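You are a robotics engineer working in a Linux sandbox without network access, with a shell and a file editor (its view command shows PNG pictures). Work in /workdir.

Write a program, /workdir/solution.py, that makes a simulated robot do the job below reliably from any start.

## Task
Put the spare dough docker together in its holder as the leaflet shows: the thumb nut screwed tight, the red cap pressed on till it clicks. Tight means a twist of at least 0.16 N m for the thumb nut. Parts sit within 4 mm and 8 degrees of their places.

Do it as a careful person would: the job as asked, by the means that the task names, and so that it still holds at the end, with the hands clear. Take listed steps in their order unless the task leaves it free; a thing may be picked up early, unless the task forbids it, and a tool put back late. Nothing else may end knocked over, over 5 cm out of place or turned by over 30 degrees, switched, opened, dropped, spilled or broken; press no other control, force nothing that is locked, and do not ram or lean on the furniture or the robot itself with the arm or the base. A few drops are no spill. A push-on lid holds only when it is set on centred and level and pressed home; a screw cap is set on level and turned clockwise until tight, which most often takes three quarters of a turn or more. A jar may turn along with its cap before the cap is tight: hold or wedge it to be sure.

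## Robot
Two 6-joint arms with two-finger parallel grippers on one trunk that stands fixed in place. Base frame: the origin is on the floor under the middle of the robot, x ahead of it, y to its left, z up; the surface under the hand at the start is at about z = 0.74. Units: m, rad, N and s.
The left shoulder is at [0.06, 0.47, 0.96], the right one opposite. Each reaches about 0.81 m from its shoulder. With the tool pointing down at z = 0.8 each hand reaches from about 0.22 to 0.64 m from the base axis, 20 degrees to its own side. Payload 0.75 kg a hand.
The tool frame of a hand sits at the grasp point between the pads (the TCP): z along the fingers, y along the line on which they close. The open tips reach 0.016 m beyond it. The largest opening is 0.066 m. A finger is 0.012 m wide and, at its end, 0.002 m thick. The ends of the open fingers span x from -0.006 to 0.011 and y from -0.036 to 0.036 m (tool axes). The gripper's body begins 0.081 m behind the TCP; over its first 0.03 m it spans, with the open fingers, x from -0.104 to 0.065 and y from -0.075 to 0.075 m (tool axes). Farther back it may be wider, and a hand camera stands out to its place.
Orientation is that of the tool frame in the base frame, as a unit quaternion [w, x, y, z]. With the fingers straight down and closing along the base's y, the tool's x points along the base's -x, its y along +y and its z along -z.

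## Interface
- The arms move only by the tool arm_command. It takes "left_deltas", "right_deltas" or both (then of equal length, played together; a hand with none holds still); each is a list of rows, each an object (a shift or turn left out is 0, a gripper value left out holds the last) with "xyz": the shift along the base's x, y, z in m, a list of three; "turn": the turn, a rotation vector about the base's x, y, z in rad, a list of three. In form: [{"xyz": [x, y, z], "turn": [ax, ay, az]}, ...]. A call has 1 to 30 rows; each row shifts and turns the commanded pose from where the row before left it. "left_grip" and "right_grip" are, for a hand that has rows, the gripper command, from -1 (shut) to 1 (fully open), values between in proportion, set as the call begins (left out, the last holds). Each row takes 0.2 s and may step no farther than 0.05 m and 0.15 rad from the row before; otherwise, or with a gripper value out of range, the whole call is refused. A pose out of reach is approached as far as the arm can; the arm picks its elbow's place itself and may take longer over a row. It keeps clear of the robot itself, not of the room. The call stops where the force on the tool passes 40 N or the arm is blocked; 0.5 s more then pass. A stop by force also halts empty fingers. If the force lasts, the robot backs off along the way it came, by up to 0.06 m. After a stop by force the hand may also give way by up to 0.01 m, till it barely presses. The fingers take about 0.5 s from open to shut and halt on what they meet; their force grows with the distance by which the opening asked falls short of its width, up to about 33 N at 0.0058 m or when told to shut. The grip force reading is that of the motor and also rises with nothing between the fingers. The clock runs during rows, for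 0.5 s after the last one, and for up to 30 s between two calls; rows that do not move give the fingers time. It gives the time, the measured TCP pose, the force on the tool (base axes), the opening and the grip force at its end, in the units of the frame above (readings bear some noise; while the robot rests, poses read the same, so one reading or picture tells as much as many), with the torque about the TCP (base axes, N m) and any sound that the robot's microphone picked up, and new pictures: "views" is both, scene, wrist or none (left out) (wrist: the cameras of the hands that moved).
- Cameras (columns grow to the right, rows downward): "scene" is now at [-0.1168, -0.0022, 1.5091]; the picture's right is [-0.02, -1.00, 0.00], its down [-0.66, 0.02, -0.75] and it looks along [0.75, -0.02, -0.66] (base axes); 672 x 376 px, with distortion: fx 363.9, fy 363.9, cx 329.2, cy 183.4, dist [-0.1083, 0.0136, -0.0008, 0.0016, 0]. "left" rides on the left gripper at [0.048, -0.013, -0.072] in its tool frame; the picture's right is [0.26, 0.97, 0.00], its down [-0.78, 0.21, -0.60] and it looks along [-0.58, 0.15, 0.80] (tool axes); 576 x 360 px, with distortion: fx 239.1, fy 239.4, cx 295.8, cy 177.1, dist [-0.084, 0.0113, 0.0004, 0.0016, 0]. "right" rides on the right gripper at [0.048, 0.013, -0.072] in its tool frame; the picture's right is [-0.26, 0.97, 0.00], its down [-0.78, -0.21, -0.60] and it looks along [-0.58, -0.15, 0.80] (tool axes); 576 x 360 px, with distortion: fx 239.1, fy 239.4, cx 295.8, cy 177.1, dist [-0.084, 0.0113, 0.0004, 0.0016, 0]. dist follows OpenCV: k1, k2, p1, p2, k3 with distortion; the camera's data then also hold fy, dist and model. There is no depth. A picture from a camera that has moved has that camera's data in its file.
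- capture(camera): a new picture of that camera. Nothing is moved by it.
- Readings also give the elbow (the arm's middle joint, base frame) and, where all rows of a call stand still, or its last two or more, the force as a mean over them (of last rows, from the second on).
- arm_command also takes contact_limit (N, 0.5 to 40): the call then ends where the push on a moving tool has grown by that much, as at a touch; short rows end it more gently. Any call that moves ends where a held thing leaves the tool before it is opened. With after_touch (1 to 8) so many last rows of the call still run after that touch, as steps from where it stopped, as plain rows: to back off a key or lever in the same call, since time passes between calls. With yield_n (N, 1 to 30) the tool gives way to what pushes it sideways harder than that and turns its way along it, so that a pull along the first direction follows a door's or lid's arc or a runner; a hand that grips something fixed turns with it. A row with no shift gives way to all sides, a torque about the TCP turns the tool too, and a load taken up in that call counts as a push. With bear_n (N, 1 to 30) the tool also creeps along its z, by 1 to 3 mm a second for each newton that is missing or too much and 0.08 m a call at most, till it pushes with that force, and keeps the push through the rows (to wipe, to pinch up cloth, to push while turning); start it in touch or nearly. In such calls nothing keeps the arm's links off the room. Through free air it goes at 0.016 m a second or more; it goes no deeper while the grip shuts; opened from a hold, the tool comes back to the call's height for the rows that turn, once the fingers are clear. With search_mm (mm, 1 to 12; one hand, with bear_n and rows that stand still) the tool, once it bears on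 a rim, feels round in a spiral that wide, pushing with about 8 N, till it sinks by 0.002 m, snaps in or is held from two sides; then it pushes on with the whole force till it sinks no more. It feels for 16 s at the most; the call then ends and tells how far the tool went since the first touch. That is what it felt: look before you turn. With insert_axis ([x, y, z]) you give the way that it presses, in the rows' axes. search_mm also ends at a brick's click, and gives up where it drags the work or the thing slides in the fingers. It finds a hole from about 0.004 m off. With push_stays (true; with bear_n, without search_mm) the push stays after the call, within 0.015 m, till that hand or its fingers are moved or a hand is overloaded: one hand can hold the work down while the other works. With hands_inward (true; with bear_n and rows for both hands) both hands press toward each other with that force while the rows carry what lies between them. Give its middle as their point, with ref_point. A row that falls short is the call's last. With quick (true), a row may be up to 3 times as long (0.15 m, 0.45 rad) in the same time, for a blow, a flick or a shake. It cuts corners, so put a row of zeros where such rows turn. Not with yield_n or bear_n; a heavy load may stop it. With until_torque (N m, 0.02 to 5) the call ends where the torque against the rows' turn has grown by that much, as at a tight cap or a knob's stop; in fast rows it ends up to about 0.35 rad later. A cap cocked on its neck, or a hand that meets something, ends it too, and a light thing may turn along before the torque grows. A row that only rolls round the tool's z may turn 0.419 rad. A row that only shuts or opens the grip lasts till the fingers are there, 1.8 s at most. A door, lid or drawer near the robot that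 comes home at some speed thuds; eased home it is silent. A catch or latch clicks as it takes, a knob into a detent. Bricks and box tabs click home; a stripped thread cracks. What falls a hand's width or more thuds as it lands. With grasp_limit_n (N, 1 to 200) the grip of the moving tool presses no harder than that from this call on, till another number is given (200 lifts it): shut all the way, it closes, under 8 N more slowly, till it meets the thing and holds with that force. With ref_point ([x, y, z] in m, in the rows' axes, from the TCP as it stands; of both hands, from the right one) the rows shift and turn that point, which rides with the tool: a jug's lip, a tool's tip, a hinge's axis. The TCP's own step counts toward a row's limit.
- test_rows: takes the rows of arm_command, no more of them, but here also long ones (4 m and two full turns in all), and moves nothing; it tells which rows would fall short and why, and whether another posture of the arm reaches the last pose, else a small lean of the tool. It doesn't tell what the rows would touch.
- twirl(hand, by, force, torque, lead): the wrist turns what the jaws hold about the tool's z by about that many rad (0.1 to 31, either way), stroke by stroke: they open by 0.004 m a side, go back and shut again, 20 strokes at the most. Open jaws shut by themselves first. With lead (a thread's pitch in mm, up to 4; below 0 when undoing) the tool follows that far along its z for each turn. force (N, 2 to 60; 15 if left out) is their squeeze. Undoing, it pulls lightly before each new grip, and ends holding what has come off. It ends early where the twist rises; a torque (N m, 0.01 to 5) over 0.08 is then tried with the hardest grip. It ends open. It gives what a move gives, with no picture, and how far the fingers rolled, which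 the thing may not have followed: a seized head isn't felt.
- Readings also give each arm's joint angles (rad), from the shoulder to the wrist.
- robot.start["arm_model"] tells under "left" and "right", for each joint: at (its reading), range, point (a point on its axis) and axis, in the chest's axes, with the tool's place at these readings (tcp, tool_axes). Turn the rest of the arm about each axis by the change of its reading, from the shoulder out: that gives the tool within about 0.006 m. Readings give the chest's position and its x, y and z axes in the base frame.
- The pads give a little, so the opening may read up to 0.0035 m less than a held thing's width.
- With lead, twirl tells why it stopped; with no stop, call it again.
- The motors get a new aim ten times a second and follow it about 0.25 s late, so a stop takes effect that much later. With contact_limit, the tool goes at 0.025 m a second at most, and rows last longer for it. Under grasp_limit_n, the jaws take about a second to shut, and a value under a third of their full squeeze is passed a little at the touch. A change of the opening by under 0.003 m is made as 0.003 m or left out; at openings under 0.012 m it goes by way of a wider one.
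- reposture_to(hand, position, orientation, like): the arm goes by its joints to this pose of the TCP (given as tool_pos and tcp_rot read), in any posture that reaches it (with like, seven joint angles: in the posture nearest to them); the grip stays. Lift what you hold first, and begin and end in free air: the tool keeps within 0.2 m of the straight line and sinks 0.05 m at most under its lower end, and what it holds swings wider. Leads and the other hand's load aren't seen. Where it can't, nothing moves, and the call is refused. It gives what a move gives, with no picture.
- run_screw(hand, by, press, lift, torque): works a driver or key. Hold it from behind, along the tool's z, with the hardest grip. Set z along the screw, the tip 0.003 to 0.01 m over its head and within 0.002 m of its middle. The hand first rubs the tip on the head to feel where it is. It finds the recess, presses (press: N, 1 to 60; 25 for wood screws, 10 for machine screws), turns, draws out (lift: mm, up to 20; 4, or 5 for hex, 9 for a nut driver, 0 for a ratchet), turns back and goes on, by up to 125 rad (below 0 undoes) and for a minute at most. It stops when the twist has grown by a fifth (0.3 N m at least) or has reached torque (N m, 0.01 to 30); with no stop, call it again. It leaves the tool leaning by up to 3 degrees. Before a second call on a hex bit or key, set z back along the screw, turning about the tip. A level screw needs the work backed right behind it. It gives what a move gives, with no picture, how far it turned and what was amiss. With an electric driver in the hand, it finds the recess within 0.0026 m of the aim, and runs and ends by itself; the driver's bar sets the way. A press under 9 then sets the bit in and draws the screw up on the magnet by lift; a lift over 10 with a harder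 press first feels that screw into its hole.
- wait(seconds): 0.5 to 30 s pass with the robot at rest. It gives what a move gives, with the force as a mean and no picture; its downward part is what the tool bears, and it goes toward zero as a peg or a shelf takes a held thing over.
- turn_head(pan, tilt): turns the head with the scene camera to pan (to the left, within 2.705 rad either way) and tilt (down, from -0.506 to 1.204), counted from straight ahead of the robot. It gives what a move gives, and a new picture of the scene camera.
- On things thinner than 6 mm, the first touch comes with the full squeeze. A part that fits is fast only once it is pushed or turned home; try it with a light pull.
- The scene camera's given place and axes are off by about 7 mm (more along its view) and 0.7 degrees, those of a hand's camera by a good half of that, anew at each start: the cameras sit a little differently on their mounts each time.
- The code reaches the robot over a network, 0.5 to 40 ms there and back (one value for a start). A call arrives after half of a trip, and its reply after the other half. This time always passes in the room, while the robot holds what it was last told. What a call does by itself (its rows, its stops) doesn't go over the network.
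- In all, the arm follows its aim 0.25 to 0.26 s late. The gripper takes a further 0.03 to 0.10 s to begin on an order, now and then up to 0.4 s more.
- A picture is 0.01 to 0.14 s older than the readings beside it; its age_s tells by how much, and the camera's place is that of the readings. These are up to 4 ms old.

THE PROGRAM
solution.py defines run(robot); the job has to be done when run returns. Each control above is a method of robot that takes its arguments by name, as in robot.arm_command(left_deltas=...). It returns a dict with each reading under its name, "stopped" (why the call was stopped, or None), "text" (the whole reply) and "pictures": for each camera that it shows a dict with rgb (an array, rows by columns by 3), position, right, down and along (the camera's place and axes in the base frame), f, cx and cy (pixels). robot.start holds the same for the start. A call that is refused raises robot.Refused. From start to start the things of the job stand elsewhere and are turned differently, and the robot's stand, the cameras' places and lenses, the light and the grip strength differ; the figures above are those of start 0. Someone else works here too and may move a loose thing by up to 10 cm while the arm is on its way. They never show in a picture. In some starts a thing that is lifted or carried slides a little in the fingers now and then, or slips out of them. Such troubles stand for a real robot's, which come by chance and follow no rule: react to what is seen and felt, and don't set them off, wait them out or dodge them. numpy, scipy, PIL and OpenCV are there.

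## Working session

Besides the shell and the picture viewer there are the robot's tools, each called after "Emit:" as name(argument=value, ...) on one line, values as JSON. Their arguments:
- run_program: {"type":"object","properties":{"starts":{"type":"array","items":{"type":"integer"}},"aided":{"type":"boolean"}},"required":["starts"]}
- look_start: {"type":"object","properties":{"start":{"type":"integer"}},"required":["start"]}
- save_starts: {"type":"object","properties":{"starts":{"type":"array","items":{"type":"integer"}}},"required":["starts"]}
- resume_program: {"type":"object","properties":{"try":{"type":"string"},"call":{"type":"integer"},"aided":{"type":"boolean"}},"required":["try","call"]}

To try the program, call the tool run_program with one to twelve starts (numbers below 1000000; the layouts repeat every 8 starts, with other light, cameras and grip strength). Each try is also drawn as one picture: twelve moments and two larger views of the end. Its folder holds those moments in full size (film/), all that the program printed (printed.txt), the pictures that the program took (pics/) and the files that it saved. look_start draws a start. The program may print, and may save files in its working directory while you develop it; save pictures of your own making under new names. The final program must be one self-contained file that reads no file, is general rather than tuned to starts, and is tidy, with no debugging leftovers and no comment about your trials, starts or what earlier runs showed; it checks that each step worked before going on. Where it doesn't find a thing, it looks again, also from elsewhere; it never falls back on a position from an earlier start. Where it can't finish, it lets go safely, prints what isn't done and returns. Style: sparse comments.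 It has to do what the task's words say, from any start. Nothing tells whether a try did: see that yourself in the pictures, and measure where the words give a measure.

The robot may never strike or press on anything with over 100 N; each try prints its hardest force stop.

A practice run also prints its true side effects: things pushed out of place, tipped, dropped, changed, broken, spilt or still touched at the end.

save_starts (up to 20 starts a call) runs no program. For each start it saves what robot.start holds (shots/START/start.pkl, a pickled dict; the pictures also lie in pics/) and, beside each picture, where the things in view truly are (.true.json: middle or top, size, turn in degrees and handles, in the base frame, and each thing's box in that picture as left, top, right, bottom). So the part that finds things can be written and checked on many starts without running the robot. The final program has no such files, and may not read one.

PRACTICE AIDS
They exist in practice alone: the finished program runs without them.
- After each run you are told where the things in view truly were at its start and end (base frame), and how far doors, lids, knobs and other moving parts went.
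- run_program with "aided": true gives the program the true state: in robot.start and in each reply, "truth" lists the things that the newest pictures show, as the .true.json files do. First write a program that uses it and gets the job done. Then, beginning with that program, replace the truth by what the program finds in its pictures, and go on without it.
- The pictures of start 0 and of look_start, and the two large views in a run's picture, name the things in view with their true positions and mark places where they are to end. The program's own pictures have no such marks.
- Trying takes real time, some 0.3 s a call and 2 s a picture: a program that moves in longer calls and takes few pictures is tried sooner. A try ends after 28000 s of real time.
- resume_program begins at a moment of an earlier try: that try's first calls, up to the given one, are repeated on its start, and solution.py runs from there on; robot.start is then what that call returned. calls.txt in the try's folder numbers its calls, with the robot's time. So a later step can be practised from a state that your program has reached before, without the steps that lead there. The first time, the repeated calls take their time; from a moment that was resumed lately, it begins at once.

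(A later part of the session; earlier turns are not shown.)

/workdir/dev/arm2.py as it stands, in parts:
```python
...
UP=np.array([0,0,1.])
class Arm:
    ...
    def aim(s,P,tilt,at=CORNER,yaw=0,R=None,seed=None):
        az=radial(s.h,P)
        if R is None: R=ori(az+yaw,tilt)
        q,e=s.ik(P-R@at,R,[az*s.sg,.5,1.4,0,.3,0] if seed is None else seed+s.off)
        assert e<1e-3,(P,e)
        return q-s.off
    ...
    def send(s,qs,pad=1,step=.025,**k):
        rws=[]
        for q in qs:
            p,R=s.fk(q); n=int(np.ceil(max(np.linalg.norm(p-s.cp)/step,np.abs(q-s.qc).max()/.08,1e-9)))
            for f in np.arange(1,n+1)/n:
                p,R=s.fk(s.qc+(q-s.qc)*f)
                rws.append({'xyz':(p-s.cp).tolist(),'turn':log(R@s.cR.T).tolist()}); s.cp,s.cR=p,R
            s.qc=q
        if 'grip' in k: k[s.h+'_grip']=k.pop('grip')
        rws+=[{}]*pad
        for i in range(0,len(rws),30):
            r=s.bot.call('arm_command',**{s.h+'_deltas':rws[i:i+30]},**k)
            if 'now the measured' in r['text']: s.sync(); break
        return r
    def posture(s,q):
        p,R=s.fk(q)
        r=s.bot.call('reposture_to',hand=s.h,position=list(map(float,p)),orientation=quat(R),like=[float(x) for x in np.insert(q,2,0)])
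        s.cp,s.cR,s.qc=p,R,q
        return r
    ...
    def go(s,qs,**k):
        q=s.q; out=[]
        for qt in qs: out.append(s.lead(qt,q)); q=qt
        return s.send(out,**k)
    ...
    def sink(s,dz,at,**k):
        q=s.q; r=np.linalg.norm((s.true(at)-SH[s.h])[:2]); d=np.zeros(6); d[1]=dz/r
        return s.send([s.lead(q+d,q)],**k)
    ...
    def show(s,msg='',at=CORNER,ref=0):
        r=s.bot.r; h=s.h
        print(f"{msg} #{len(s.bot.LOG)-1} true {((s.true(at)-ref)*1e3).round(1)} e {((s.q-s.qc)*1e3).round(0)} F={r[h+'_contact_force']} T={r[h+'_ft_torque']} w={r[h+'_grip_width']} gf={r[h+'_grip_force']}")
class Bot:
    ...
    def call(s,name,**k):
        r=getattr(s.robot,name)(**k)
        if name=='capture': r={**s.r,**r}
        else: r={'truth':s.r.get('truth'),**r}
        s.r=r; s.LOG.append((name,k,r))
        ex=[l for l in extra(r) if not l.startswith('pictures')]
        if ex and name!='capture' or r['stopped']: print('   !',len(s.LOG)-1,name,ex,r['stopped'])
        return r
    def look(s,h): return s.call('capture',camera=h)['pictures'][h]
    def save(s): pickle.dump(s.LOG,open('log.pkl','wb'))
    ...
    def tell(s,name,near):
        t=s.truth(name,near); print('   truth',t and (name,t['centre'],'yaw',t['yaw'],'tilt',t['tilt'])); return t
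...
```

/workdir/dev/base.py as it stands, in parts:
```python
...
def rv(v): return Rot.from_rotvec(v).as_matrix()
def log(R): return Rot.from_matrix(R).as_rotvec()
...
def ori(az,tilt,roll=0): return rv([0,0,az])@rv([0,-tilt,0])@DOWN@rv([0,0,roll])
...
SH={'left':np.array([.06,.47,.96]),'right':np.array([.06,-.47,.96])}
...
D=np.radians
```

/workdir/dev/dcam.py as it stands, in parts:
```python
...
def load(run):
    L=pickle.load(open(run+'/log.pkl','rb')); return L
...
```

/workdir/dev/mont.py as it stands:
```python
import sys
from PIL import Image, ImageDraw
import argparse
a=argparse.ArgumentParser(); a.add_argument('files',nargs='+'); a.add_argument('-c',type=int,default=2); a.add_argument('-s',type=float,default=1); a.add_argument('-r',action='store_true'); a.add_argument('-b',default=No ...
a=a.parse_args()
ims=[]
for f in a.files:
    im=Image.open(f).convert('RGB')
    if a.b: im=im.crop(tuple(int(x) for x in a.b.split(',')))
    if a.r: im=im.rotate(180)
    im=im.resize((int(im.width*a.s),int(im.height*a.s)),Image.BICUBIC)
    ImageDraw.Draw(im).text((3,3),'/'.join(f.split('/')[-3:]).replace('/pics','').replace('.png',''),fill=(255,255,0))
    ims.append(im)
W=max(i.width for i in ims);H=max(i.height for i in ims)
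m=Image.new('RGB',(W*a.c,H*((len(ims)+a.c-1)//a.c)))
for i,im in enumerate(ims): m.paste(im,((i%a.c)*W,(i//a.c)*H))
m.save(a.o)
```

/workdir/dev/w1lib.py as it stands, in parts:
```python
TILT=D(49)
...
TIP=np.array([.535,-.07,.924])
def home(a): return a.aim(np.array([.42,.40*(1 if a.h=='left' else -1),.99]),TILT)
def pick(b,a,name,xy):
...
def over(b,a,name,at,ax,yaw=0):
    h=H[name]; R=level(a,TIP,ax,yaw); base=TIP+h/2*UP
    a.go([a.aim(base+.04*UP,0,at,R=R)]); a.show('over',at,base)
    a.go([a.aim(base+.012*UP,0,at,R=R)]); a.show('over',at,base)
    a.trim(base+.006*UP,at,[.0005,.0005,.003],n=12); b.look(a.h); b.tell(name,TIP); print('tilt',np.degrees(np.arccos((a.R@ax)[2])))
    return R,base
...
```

```bash
cd /workdir
python3 - <<'E'
s=open('dev/arm2.py').read()
s=s.replace("""rws.append({'xyz':(p-s.cp).tolist(),'turn':log(R@s.cR.T).tolist()}); s.cp,s.cR=p,R""","""dp=(p-s.cp).round(4); dr=D(np.degrees(log(R@s.cR.T)).round(2))
                rws.append({'xyz':dp.tolist(),'turn':dr.tolist()}); s.cp,s.cR=s.cp+dp,rv(dr)@s.cR""")
s=s.replace("""        s.r=r; s.LOG.append((name,k,r))""","""        s.r=r; s.LOG.append((name,k,r)); s.dump()""").replace("""    def look(s,h)""","""    def dump(s): pass
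    def look(s,h)""")
open('dev/arm2.py','w').write(s)
E
cat > dev/w5.py <<'E'
def work(b):
    L,a=b.arm['left'],b.arm['right']
    L.posture(home(L));a.posture(home(a))
    name='axle cap'; b.verbose=False
    at,ax=pick(b,a,name,[.547,-.299])
    L.go([L.aim(TIP+[-.06,.06,.03],TILT)])
    R,base=over(b,a,name,at,ax); b.look('left')
    for i in range(4):
        a.sink(.003,at); a.show('sink',at,base)
    b.look(a.h); b.tell(name,TIP); b.tell('docker frame',TIP); b.look('left')
    for i in range(1,12):
        a.go([a.aim(base-(.006+.006*i)*UP,0,at,R=R)],pad=2); a.show(f'push {i}',at,base)
        if i%2==0: b.look('left'); b.tell(name,TIP); b.tell('docker frame',TIP)
        if 'click' in b.r['text']: break
    b.look(a.h);b.look('left'); b.tell(name,TIP)
E
cat dev/base.py dev/arm2.py dev/w1lib.py dev/w5.py > solution.py
```

```text
(no output)
```

Emit:
run_program(starts=[8], aided=true)

```text
start 8: the program ran to its end; ended at 43 s after 43 calls; force stops 0; side effects: furador frame is still touched; picture: runs/012_start8/film.png
truly, at the start (base frame, m): brass bush middle [0.665, -0.129, 0.744], turned -69.0 degrees; spiked wheel middle [0.421, 0.05, 0.745], turned -72.0 degrees; wheel spacer middle [0.48, -0.126, 0.744], turned -65.0 degrees; spiked wheel middle [0.421, 0.158, 0.745], turned -59.0 degrees; wheel spacer middle [0.548, -0.141, 0.744], turned -106.0 degrees; spiked wheel middle [0.475, 0.254, 0.745], turned -92.0 degrees; wheel spacer middle [0.518, -0.361, 0.744], turned -82.0 degrees; spiked wheel middle [0.525, 0.021, 0.745], turned -48.0 degrees; wheel spacer middle [0.535, -0.207, 0.744], turned -79.0 degrees; spiked wheel middle [0.563, 0.134, 0.745], turned -75.0 degrees; wheel spacer middle [0.59, -0.275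, 0.744], turned -83.0 degrees; spiked wheel middle [0.6, 0.237, 0.745], turned -36.0 degrees; brass bush middle [0.607, -0.228, 0.744], turned -76.0 degrees; thumb nut middle [0.356, -0.3, 0.746], turned -129.0 degrees; axle cap middle [0.547, -0.299, 0.748], turned -114.0 degrees; docker frame middle [0.626, -0.07, 0.838], turned -90.0 degrees
truly, at the end (base frame, m): brass bush middle [0.665, -0.129, 0.744], turned -69.0 degrees; spiked wheel middle [0.421, 0.05, 0.745], turned -72.0 degrees; wheel spacer middle [0.48, -0.126, 0.744], turned -65.0 degrees; spiked wheel middle [0.421, 0.158, 0.745], turned -59.0 degrees; wheel spacer middle [0.548, -0.141, 0.744], turned -106.0 degrees; spiked wheel middle [0.475, 0.254, 0.745], turned -92.0 degrees; wheel spacer middle [0.518, -0.361, 0.744], turned -82.0 degrees; spiked wheel middle [0.525, 0.021, 0.745], turned -48.0 degrees; wheel spacer middle [0.535, -0.207, 0.744], turned -79.0 degrees; spiked wheel middle [0.563, 0.134, 0.745], turned -75.0 degrees; wheel spacer middle [0.59, -0.275, 0.744], turned -83.0 degrees; spiked wheel middle [0.6, 0.237, 0.745], turned -36.0 degrees; brass bush middle [0.607, -0.228, 0.744], turned -76.0 degrees; thumb nut middle [0.356, -0.3, 0.746], turned -129.0 degrees; axle cap middle [0.535, -0.068, 0.923], turned -96.0 degrees; docker frame middle [0.626, -0.07, 0.838], turned -91.0 degrees
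-0.5 -1.  -8.4] e [ 1.  5.  5. -9.  4.  7.] F=[-0.8, 0.1, 2.2] T=[-0.04, 0.02, -0.02] w=0.0145 gf=26.0
   truth ('axle cap', [0.536, -0.07, 0.924], 'yaw', -93.0, 'tilt', 2)
   truth ('docker frame', [0.626, -0.07, 0.838], 'yaw', -90.0, 'tilt', 0)
push 1 #26 true [ 0.2  1.3 -9. ] e [ 4.  0. -2. -2. -1.  5.] F=[-1.0, -0.1, 9.3] T=[-0.06, 0.12, 0.0] w=0.0145 gf=26.4
push 2 #27 true [ 0.6  1.6 -9. ] e [  5.  -8.  -6. -10.   6.   8.] F=[-4.0, -3.4, 10.4] T=[-0.07, 0.1, -0.02] w=0.0145 gf=25.9
   truth ('axle cap', [0.536, -0.068, 0.924], 'yaw', -93.0, 'tilt', 0)
   truth ('docker frame', [0.626, -0.07, 0.838], 'yaw', -90.0, 'tilt', 1)
push 3 #29 true [ 1.   2.  -9.4] e [  5. -16.  -8. -13.  10.  10.] F=[-9.5, -6.7, 14.3] T=[-0.07, 0.05, 0.07] w=0.0145 gf=25.8
   ! 30 arm_command ['heard: snap'] None
push 4 #30 true [  1.2   2.3 -10.7] e [  5. -24.  -9. -11.  11.   8.] F=[-10.9, -8.5, 16.3] T=[-0.07, 0.05, 0.04] w=0.0145 gf=25.6
   truth ('axle cap', [0.536, -0.068, 0.923], 'yaw', -93.0, 'tilt', 3)
   truth ('docker frame', [0.626, -0.07, 0.838], 'yaw', -91.0, 'tilt', 1)
push 5 #32 true [  1.6   2.9 -11.4] e [  5. -32.  -9.  -8.  10.   6.] F=[-12.8, -10.0, 19.8] T=[-0.06, 0.07, 0.02] w=0.0145 gf=26.6
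push 6 #33 true [  3.1   4.  -14. ] e [  5. -34. -14. -10.   9.  11.] F=[-11.5, -8.5, 20.5] T=[-0.04, 0.03, 0.03] w=0.0145 gf=25.9
   truth ('axle cap', [0.536, -0.067, 0.923], 'yaw', -94.0, 'tilt', 3)
   truth ('docker frame', [0.626, -0.07, 0.838], 'yaw', -91.0, 'tilt', 1)
push 7 #35 true [  4.4   5.  -16.9] e [  4. -36. -15.  -5.   3.   5.] F=[-8.8, -5.4, 19.2] T=[-0.08, 0.04, 0.01] w=0.0143 gf=26.2
push 8 #36 true [  5.6   6.  -22. ] e [  4. -35. -18.  -3.  -1.   2.] F=[-4.6, -2.4, 18.6] T=[-0.01, 0.03, 0.06] w=0.014 gf=26.1
   truth ('axle cap', [0.536, -0.068, 0.923], 'yaw', -95.0, 'tilt', 1)
   truth ('docker frame', [0.626, -0.07, 0.838], 'yaw', -91.0, 'tilt', 1)
push 9 #38 true [  7.6   4.4 -33.3] e [ -0. -25. -20.  10.  -2. -12.] F=[1.3, 0.5, 16.4] T=[-0.02, 0.06, -0.03] w=0.0108 gf=25.6
push 10 #39 true [  7.6   6.8 -34.5] e [ -1. -30. -24. -26.  -2.  26.] F=[-1.1, -1.3, 17.5] T=[-0.01, 0.08, 0.01] w=0.0103 gf=25.9
   truth ('axle cap', [0.535, -0.069, 0.923], 'yaw', -95.0, 'tilt', 0)
   truth ('docker frame', [0.626, -0.07, 0.838], 'yaw', -90.0, 'tilt', 0)
push 11 #41 true [  7.7   7.2 -44.5] e [  3. -23. -25.  -5.  -3.   5.] F=[0.1, 0.1, 16.1] T=[0.22, -0.32, -0.02] w=0.0078 gf=25.5
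   truth ('axle cap', [0.535, -0.068, 0.923], 'yaw', -96.0, 'tilt', 0)
```

```bash
cd /workdir; d=runs/012_start8; head -24 $d/printed.txt | cut -c1-170; ls $d/pics | grep png | tr '\n' ' '; python3 - <<'E'
import pickle
L=pickle.load(open('runs/012_start8/log.pkl','rb'))
print([k for k in L[30][2]]); print(L[30][2]['text'])
E
python3 dev/mont.py -r -s 1.4 $(ls $d/pics/*png | sed -n '6,11p')
```

```text
   truth ('axle cap', [0.547, -0.299, 0.748], 'yaw', -114.0, 'tilt', 0)
q [ 19.   34.6 117.3   0.2 -19.8  -4.5]
above #5 true [ 2.3 -0.5 19.4] e [-5. 10.  8.  1.  1. -0.] F=[-2.4, -0.5, 2.0] T=[-0.07, 0.11, 0.03] w=0.0299 gf=0.1
above #6 true [-0.3 -0.9 10.8] e [-4.  9. -5. -0.  8.  1.] F=[0.6, 0.4, 1.6] T=[-0.03, 0.1, -0.05] w=0.0299 gf=0.0
sink #8 true [-1.9 -1.5  3.9] e [ 0. -0.  7.  0. -0. -1.] F=[0.9, -0.4, 1.9] T=[0.02, -0.07, -0.02] w=0.0299 gf=0.0
sink #9 true [-2.6 -1.9  2.1] e [-0.  2.  6.  1.  2.  0.] F=[-1.1, -0.6, 1.5] T=[-0.03, 0.01, -0.02] w=0.0299 gf=0.1
shut #11 true [-2.2 -2.2  1.8] e [-0.  4.  4.  5.  2. -4.] F=[-2.0, -1.2, 2.8] T=[0.01, -0.13, -0.02] w=0.0145 gf=26.1
   truth ('axle cap', [0.547, -0.301, 0.748], 'yaw', -114.0, 'tilt', 0)
in hand [ 3.9277  0.     13.4271] [-0.7464 -0.0004 -0.6655]
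up #13 true [ 545.8 -299.1  971.7] e [ 0. 28. 13.  5.  6. -2.] F=[0.5, 0.0, -2.7] T=[0.03, -0.1, -0.03] w=0.0145 gf=25.9
over #15 true [ 0.2 -0.5 37.1] e [-4.  8. 15.  6. -4. -7.] F=[-3.7, -2.9, -0.7] T=[0.01, -0.14, 0.02] w=0.0145 gf=26.0
over #16 true [-0.4 -0.3  9.1] e [ -4.   7.  -1.  13.   7. -18.] F=[-0.8, 0.2, 2.0] T=[-0.14, 0.09, 0.01] w=0.0145 gf=26.4
   truth ('axle cap', [0.536, -0.069, 0.937], 'yaw', -92.0, 'tilt', 0)
tilt 0.4846198261282306
sink #20 true [-0.3 -0.   1.1] e [ 0.  6.  6. -3.  0.  2.] F=[-0.1, 0.6, 1.8] T=[-0.02, -0.01, 0.03] w=0.0145 gf=25.8
sink #21 true [-0.2 -0.9 -2. ] e [  0.   3.   7. -11.   1.   8.] F=[-1.9, -1.0, 0.8] T=[0.05, -0.05, -0.02] w=0.0145 gf=26.1
sink #22 true [-0.4 -0.8 -5.1] e [ 1.  4.  7. -3. -2.  4.] F=[-0.2, -0.1, 1.9] T=[0.04, 0.05, -0.03] w=0.0145 gf=26.4
sink #23 true [-0.5 -1.  -8.4] e [ 1.  5.  5. -9.  4.  7.] F=[-0.8, 0.1, 2.2] T=[-0.04, 0.02, -0.02] w=0.0145 gf=26.0
   truth ('axle cap', [0.536, -0.07, 0.924], 'yaw', -93.0, 'tilt', 2)
   truth ('docker frame', [0.626, -0.07, 0.838], 'yaw', -90.0, 'tilt', 0)
push 1 #26 true [ 0.2  1.3 -9. ] e [ 4.  0. -2. -2. -1.  5.] F=[-1.0, -0.1, 9.3] T=[-0.06, 0.12, 0.0] w=0.0145 gf=26.4
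push 2 #27 true [ 0.6  1.6 -9. ] e [  5.  -8.  -6. -10.   6.   8.] F=[-4.0, -3.4, 10.4] T=[-0.07, 0.1, -0.02] w=0.0145 gf=25.9
   truth ('axle cap', [0.536, -0.068, 0.924], 'yaw', -93.0, 'tilt', 0)
   truth ('docker frame', [0.626, -0.07, 0.838], 'yaw', -90.0, 'tilt', 1)
000_left.png 000_right.png 000_scene.png 005_right.png 011_right.png 014_right.png 021_right.png 022_left.png 028_right.png 029_left.png 033_left.png 036_left.png 039_left.png 043_left.png 046_left.png 048_right.png 049_left.png ['truth', 'stopped', 'text', 'clock', 'left_tool_pos', 'left_tcp_rot', 'left_contact_force', 'left_mean force', 'left_ft_torque', 'left_grip_width', 'left_grip_force', 'left_joint angles', 'left_elbow', 'right_tool_pos', 'right_tcp_rot', 'right_contact_force', 'right_mean force', 'right_ft_torque', 'right_grip_width', 'right_grip_force', 'right_joint angles', 'right_elbow', "right joints allow a turn about the tool's z of", 'chest position', 'chest axes', 'head pan, tilt', 'heard', 'pictures']
clock: 35.0
left_tool_pos: [0.4733, -0.0013, 0.9729]
left_tcp_rot: [0.361, 0.348, 0.844, -0.189]
left_contact_force: [-1.2, 1.4, 0.8]
left_mean force: [-1.56, 2.03, 0.14]
left_ft_torque: [-0.02, -0.03, 0.0]
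left_grip_width: 0.066
left_grip_force: 0.1
left_joint angles: [0.843, 0.485, 0.0, 1.395, 0.052, 0.424, 0.023]
left_elbow: [0.1879, 0.3261, 1.1979]
right_tool_pos: [0.5312, -0.0768, 0.929]
right_tcp_rot: [0.394, -0.342, 0.844, 0.126]
right_contact_force: [-10.9, -8.5, 16.3]
right_mean force: [-10.3, -7.88, 16.07]
right_ft_torque: [-0.07, 0.05, 0.04]
right_grip_width: 0.0145
right_grip_force: 25.6
right_joint angles: [0.696, 0.497, 0.0, 1.539, -0.007, 0.253, -0.07]
right_elbow: [0.21, -0.3449, 1.195]
right joints allow a turn about the tool's z of: [3.142, -2.967]
chest position: [-0.0002, -0.0003, 0.96]
chest axes: [[1.0, 0.0, 0.0006], [0.0, 1.0, 0.0002], [-0.0006, -0.0002, 1.0]]
head pan, tilt: [0.188, 0.894]
heard: snap
```

View /tmp/m.png

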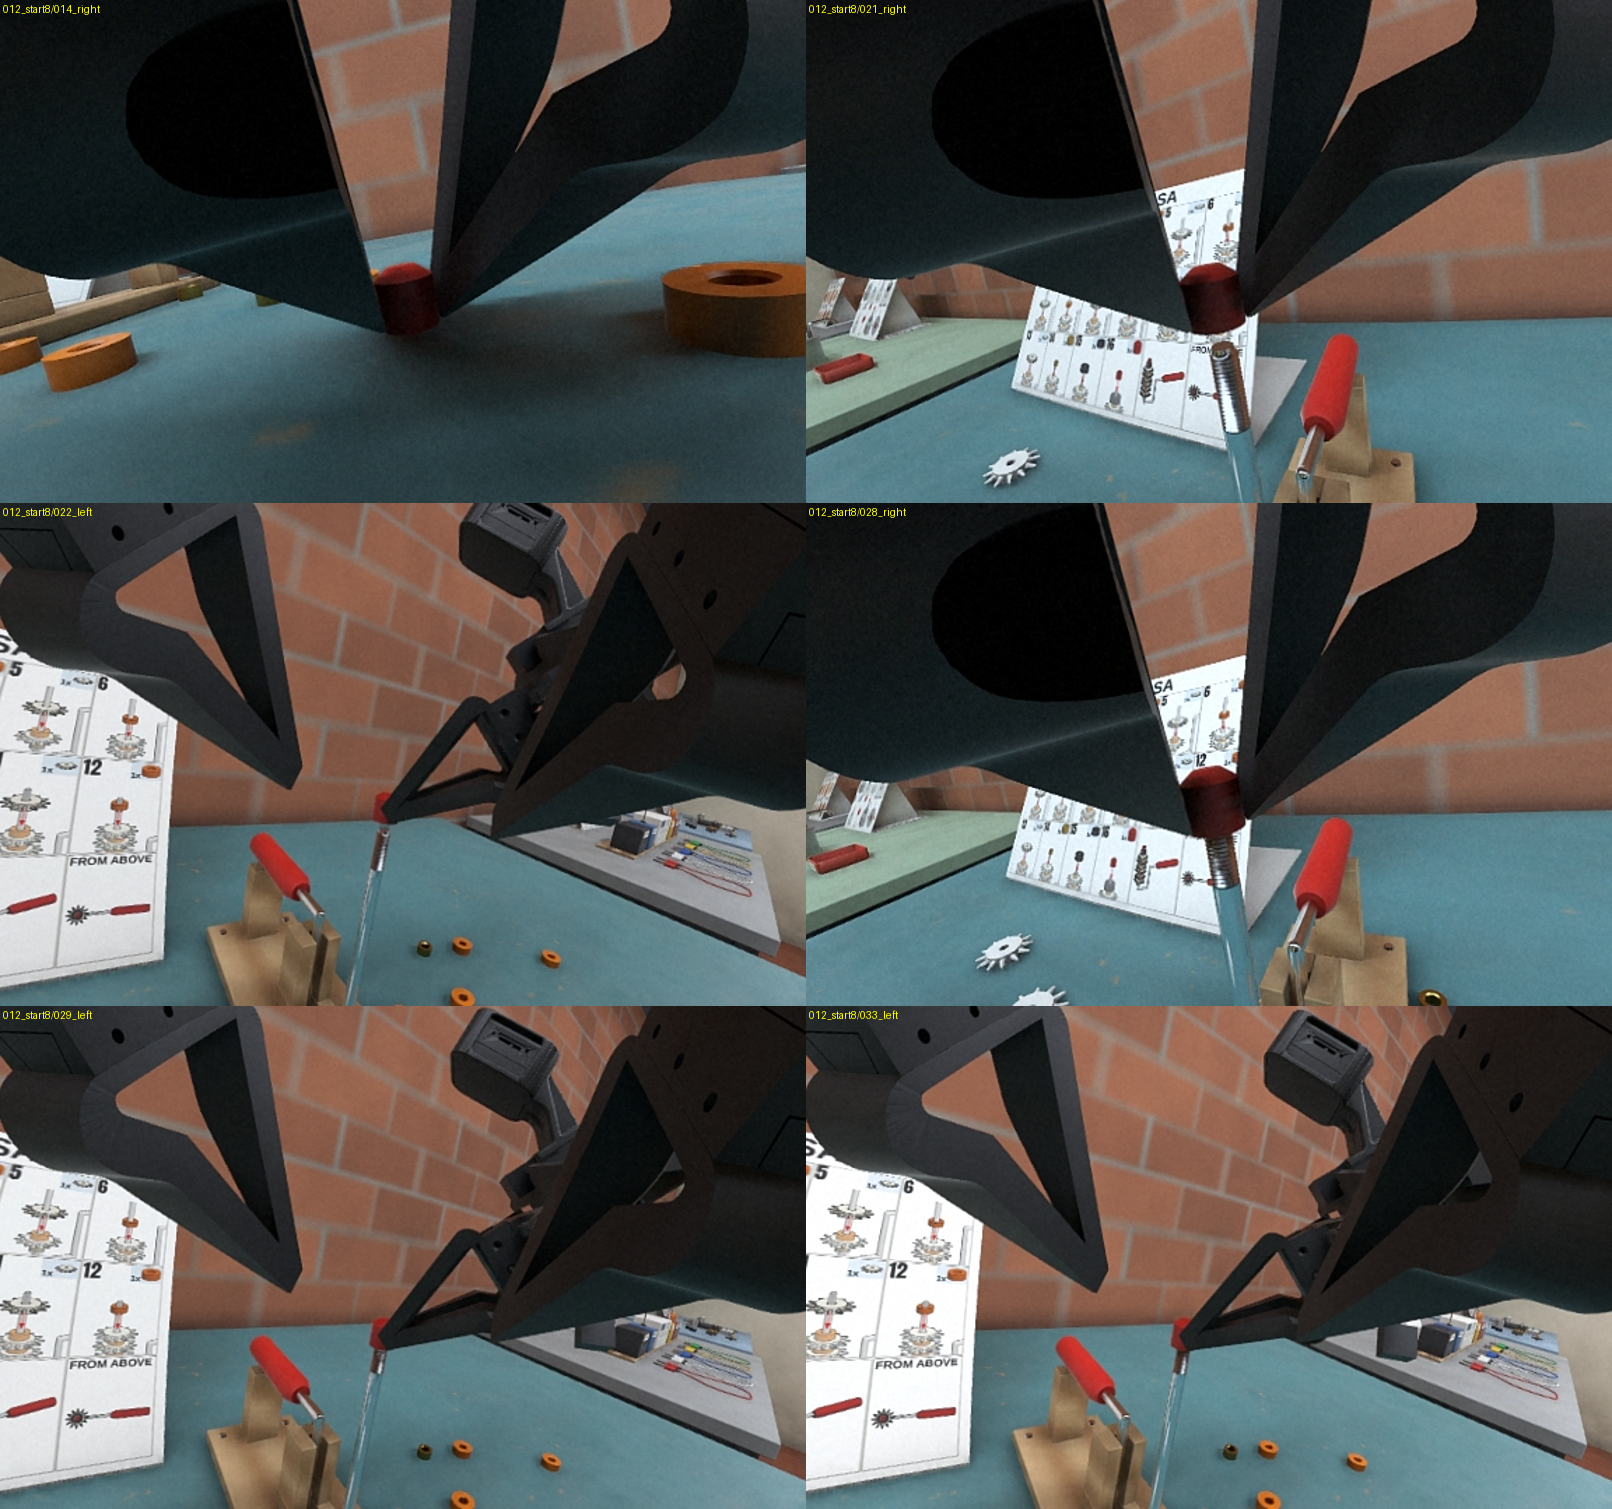

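```bash
cd /workdir
python3 dev/mont.py -c 4 -s 0.95 -b 170,40,620,330 $(for i in 0 1 2 3 4 5 6 7 9 10 13 15; do echo shots/$i/pics/000_scene.png; done)
```

```text
(no output)
```

View /tmp/m.png

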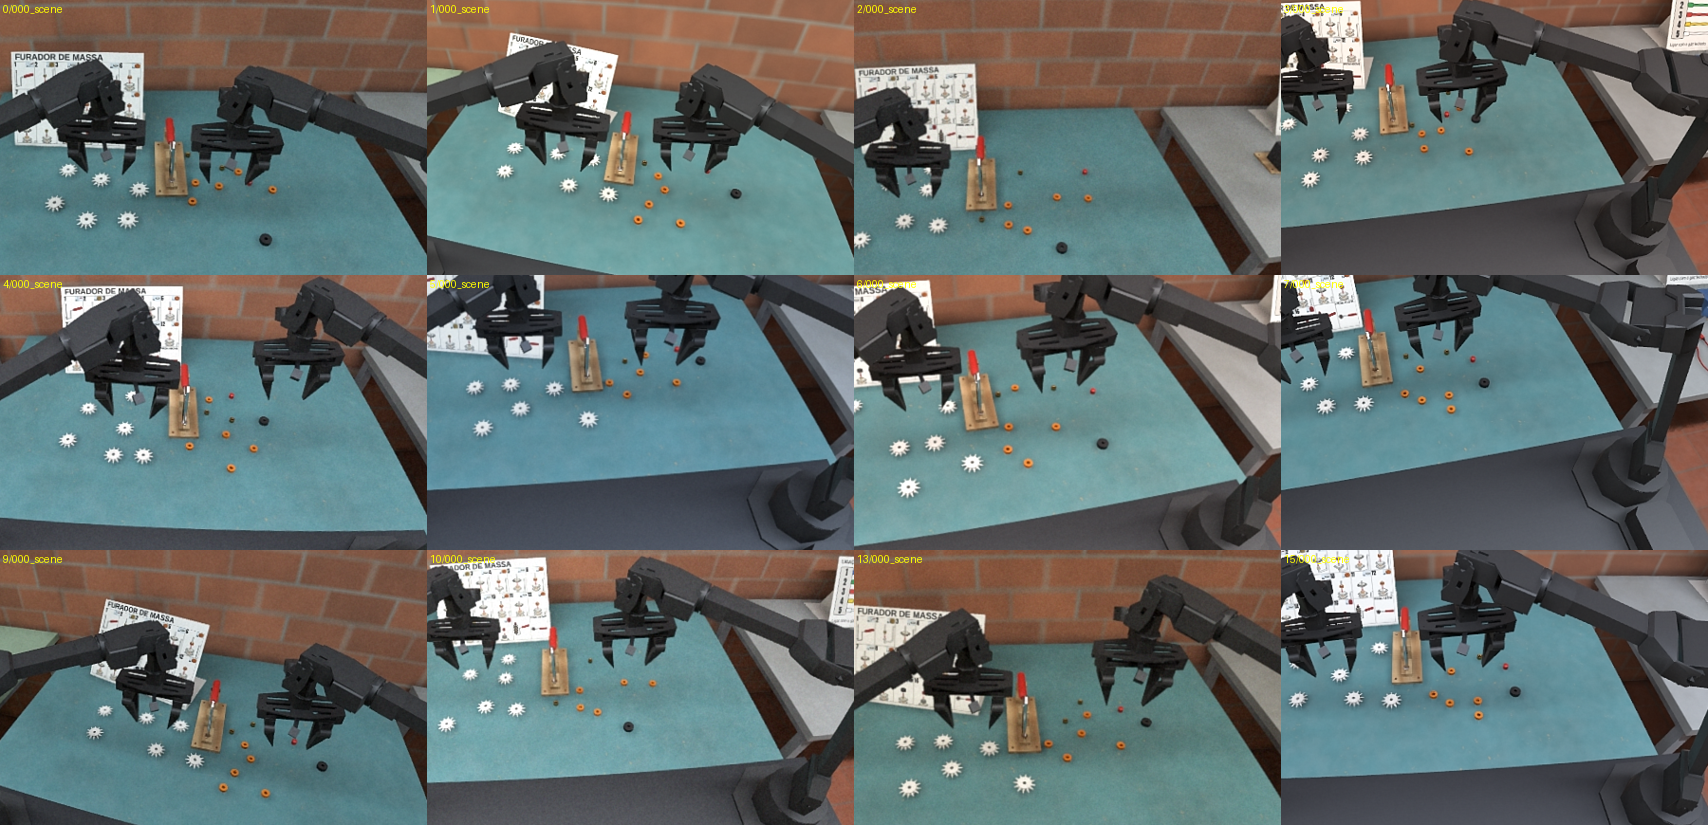

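```bash
cd /workdir; cat > dev/w6.py <<'E'
VIEWS=[(.30,.30,.98,0,15,1),(.30,.08,.98,0,15,1),(.45,.14,.98,0,20,1),(.50,.40,.98,-80,20,1),(.46,.16,1.0,-60,25,0),(.38,.02,1.0,-50,30,0),(.36,.22,1.08,-30,5,1),(.42,.36,.86,-35,30,1),(.33,.2,.86,10,30,1)]
def work(b):
    b.verbose=False
    for a in b.arm.values(): a.off=np.zeros(6); a.posture(home(a))
    b.call('turn_head',pan=0,tilt=.85); T=b.r['truth']
    fr=[t for t in T if 'frame' in t['name']][0]; tip=np.array([fr['centre'][0]-.091,fr['centre'][1],.924])
    for a in b.arm.values():
        s=1 if a.h=='left' else -1
        for x,y,z,az,tilt,g in VIEWS:
            try: q=a.aim(np.array([x,y*s,z]),0,np.zeros(3),R=ori(D(az*s),D(tilt)))
            except AssertionError: print('no',x,y,z); continue
            a.go([q],grip=g*1.4-.4,step=.04); b.look(a.h)
        P=[np.r_[t['centre'][:2],.74] for t in T if ('spiked' in t['name'])==(s>0) and 'frame' not in t['name'] and 'leaf' not in t['name'] and abs(t['centre'][1]-tip[1])>.14]
        for p in P[::2]:
            try: a.go([a.aim(p+.12*UP,TILT),a.aim(p+.06*UP,TILT)],grip=.3); b.look(a.h); a.go([a.aim(p+.12*UP,TILT)])
            except AssertionError: print('no',p)
        a.go([home(a)],step=.04)
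        for dz,t,back in ((.07,49,.04),(.06,49,0),(.035,49,0)):
            u=np.r_[(tip-SH[a.h])[:2],0]; u/=np.linalg.norm(u)
            a.go([a.aim(tip+dz*UP-back*u,D(t))],grip=1); b.look(a.h)
        a.go([a.aim(tip+.07*UP-.04*u,TILT),home(a)],step=.04)
E
cat dev/base.py dev/arm2.py dev/w1lib.py dev/w6.py > solution.py
```

```text
(no output)
```

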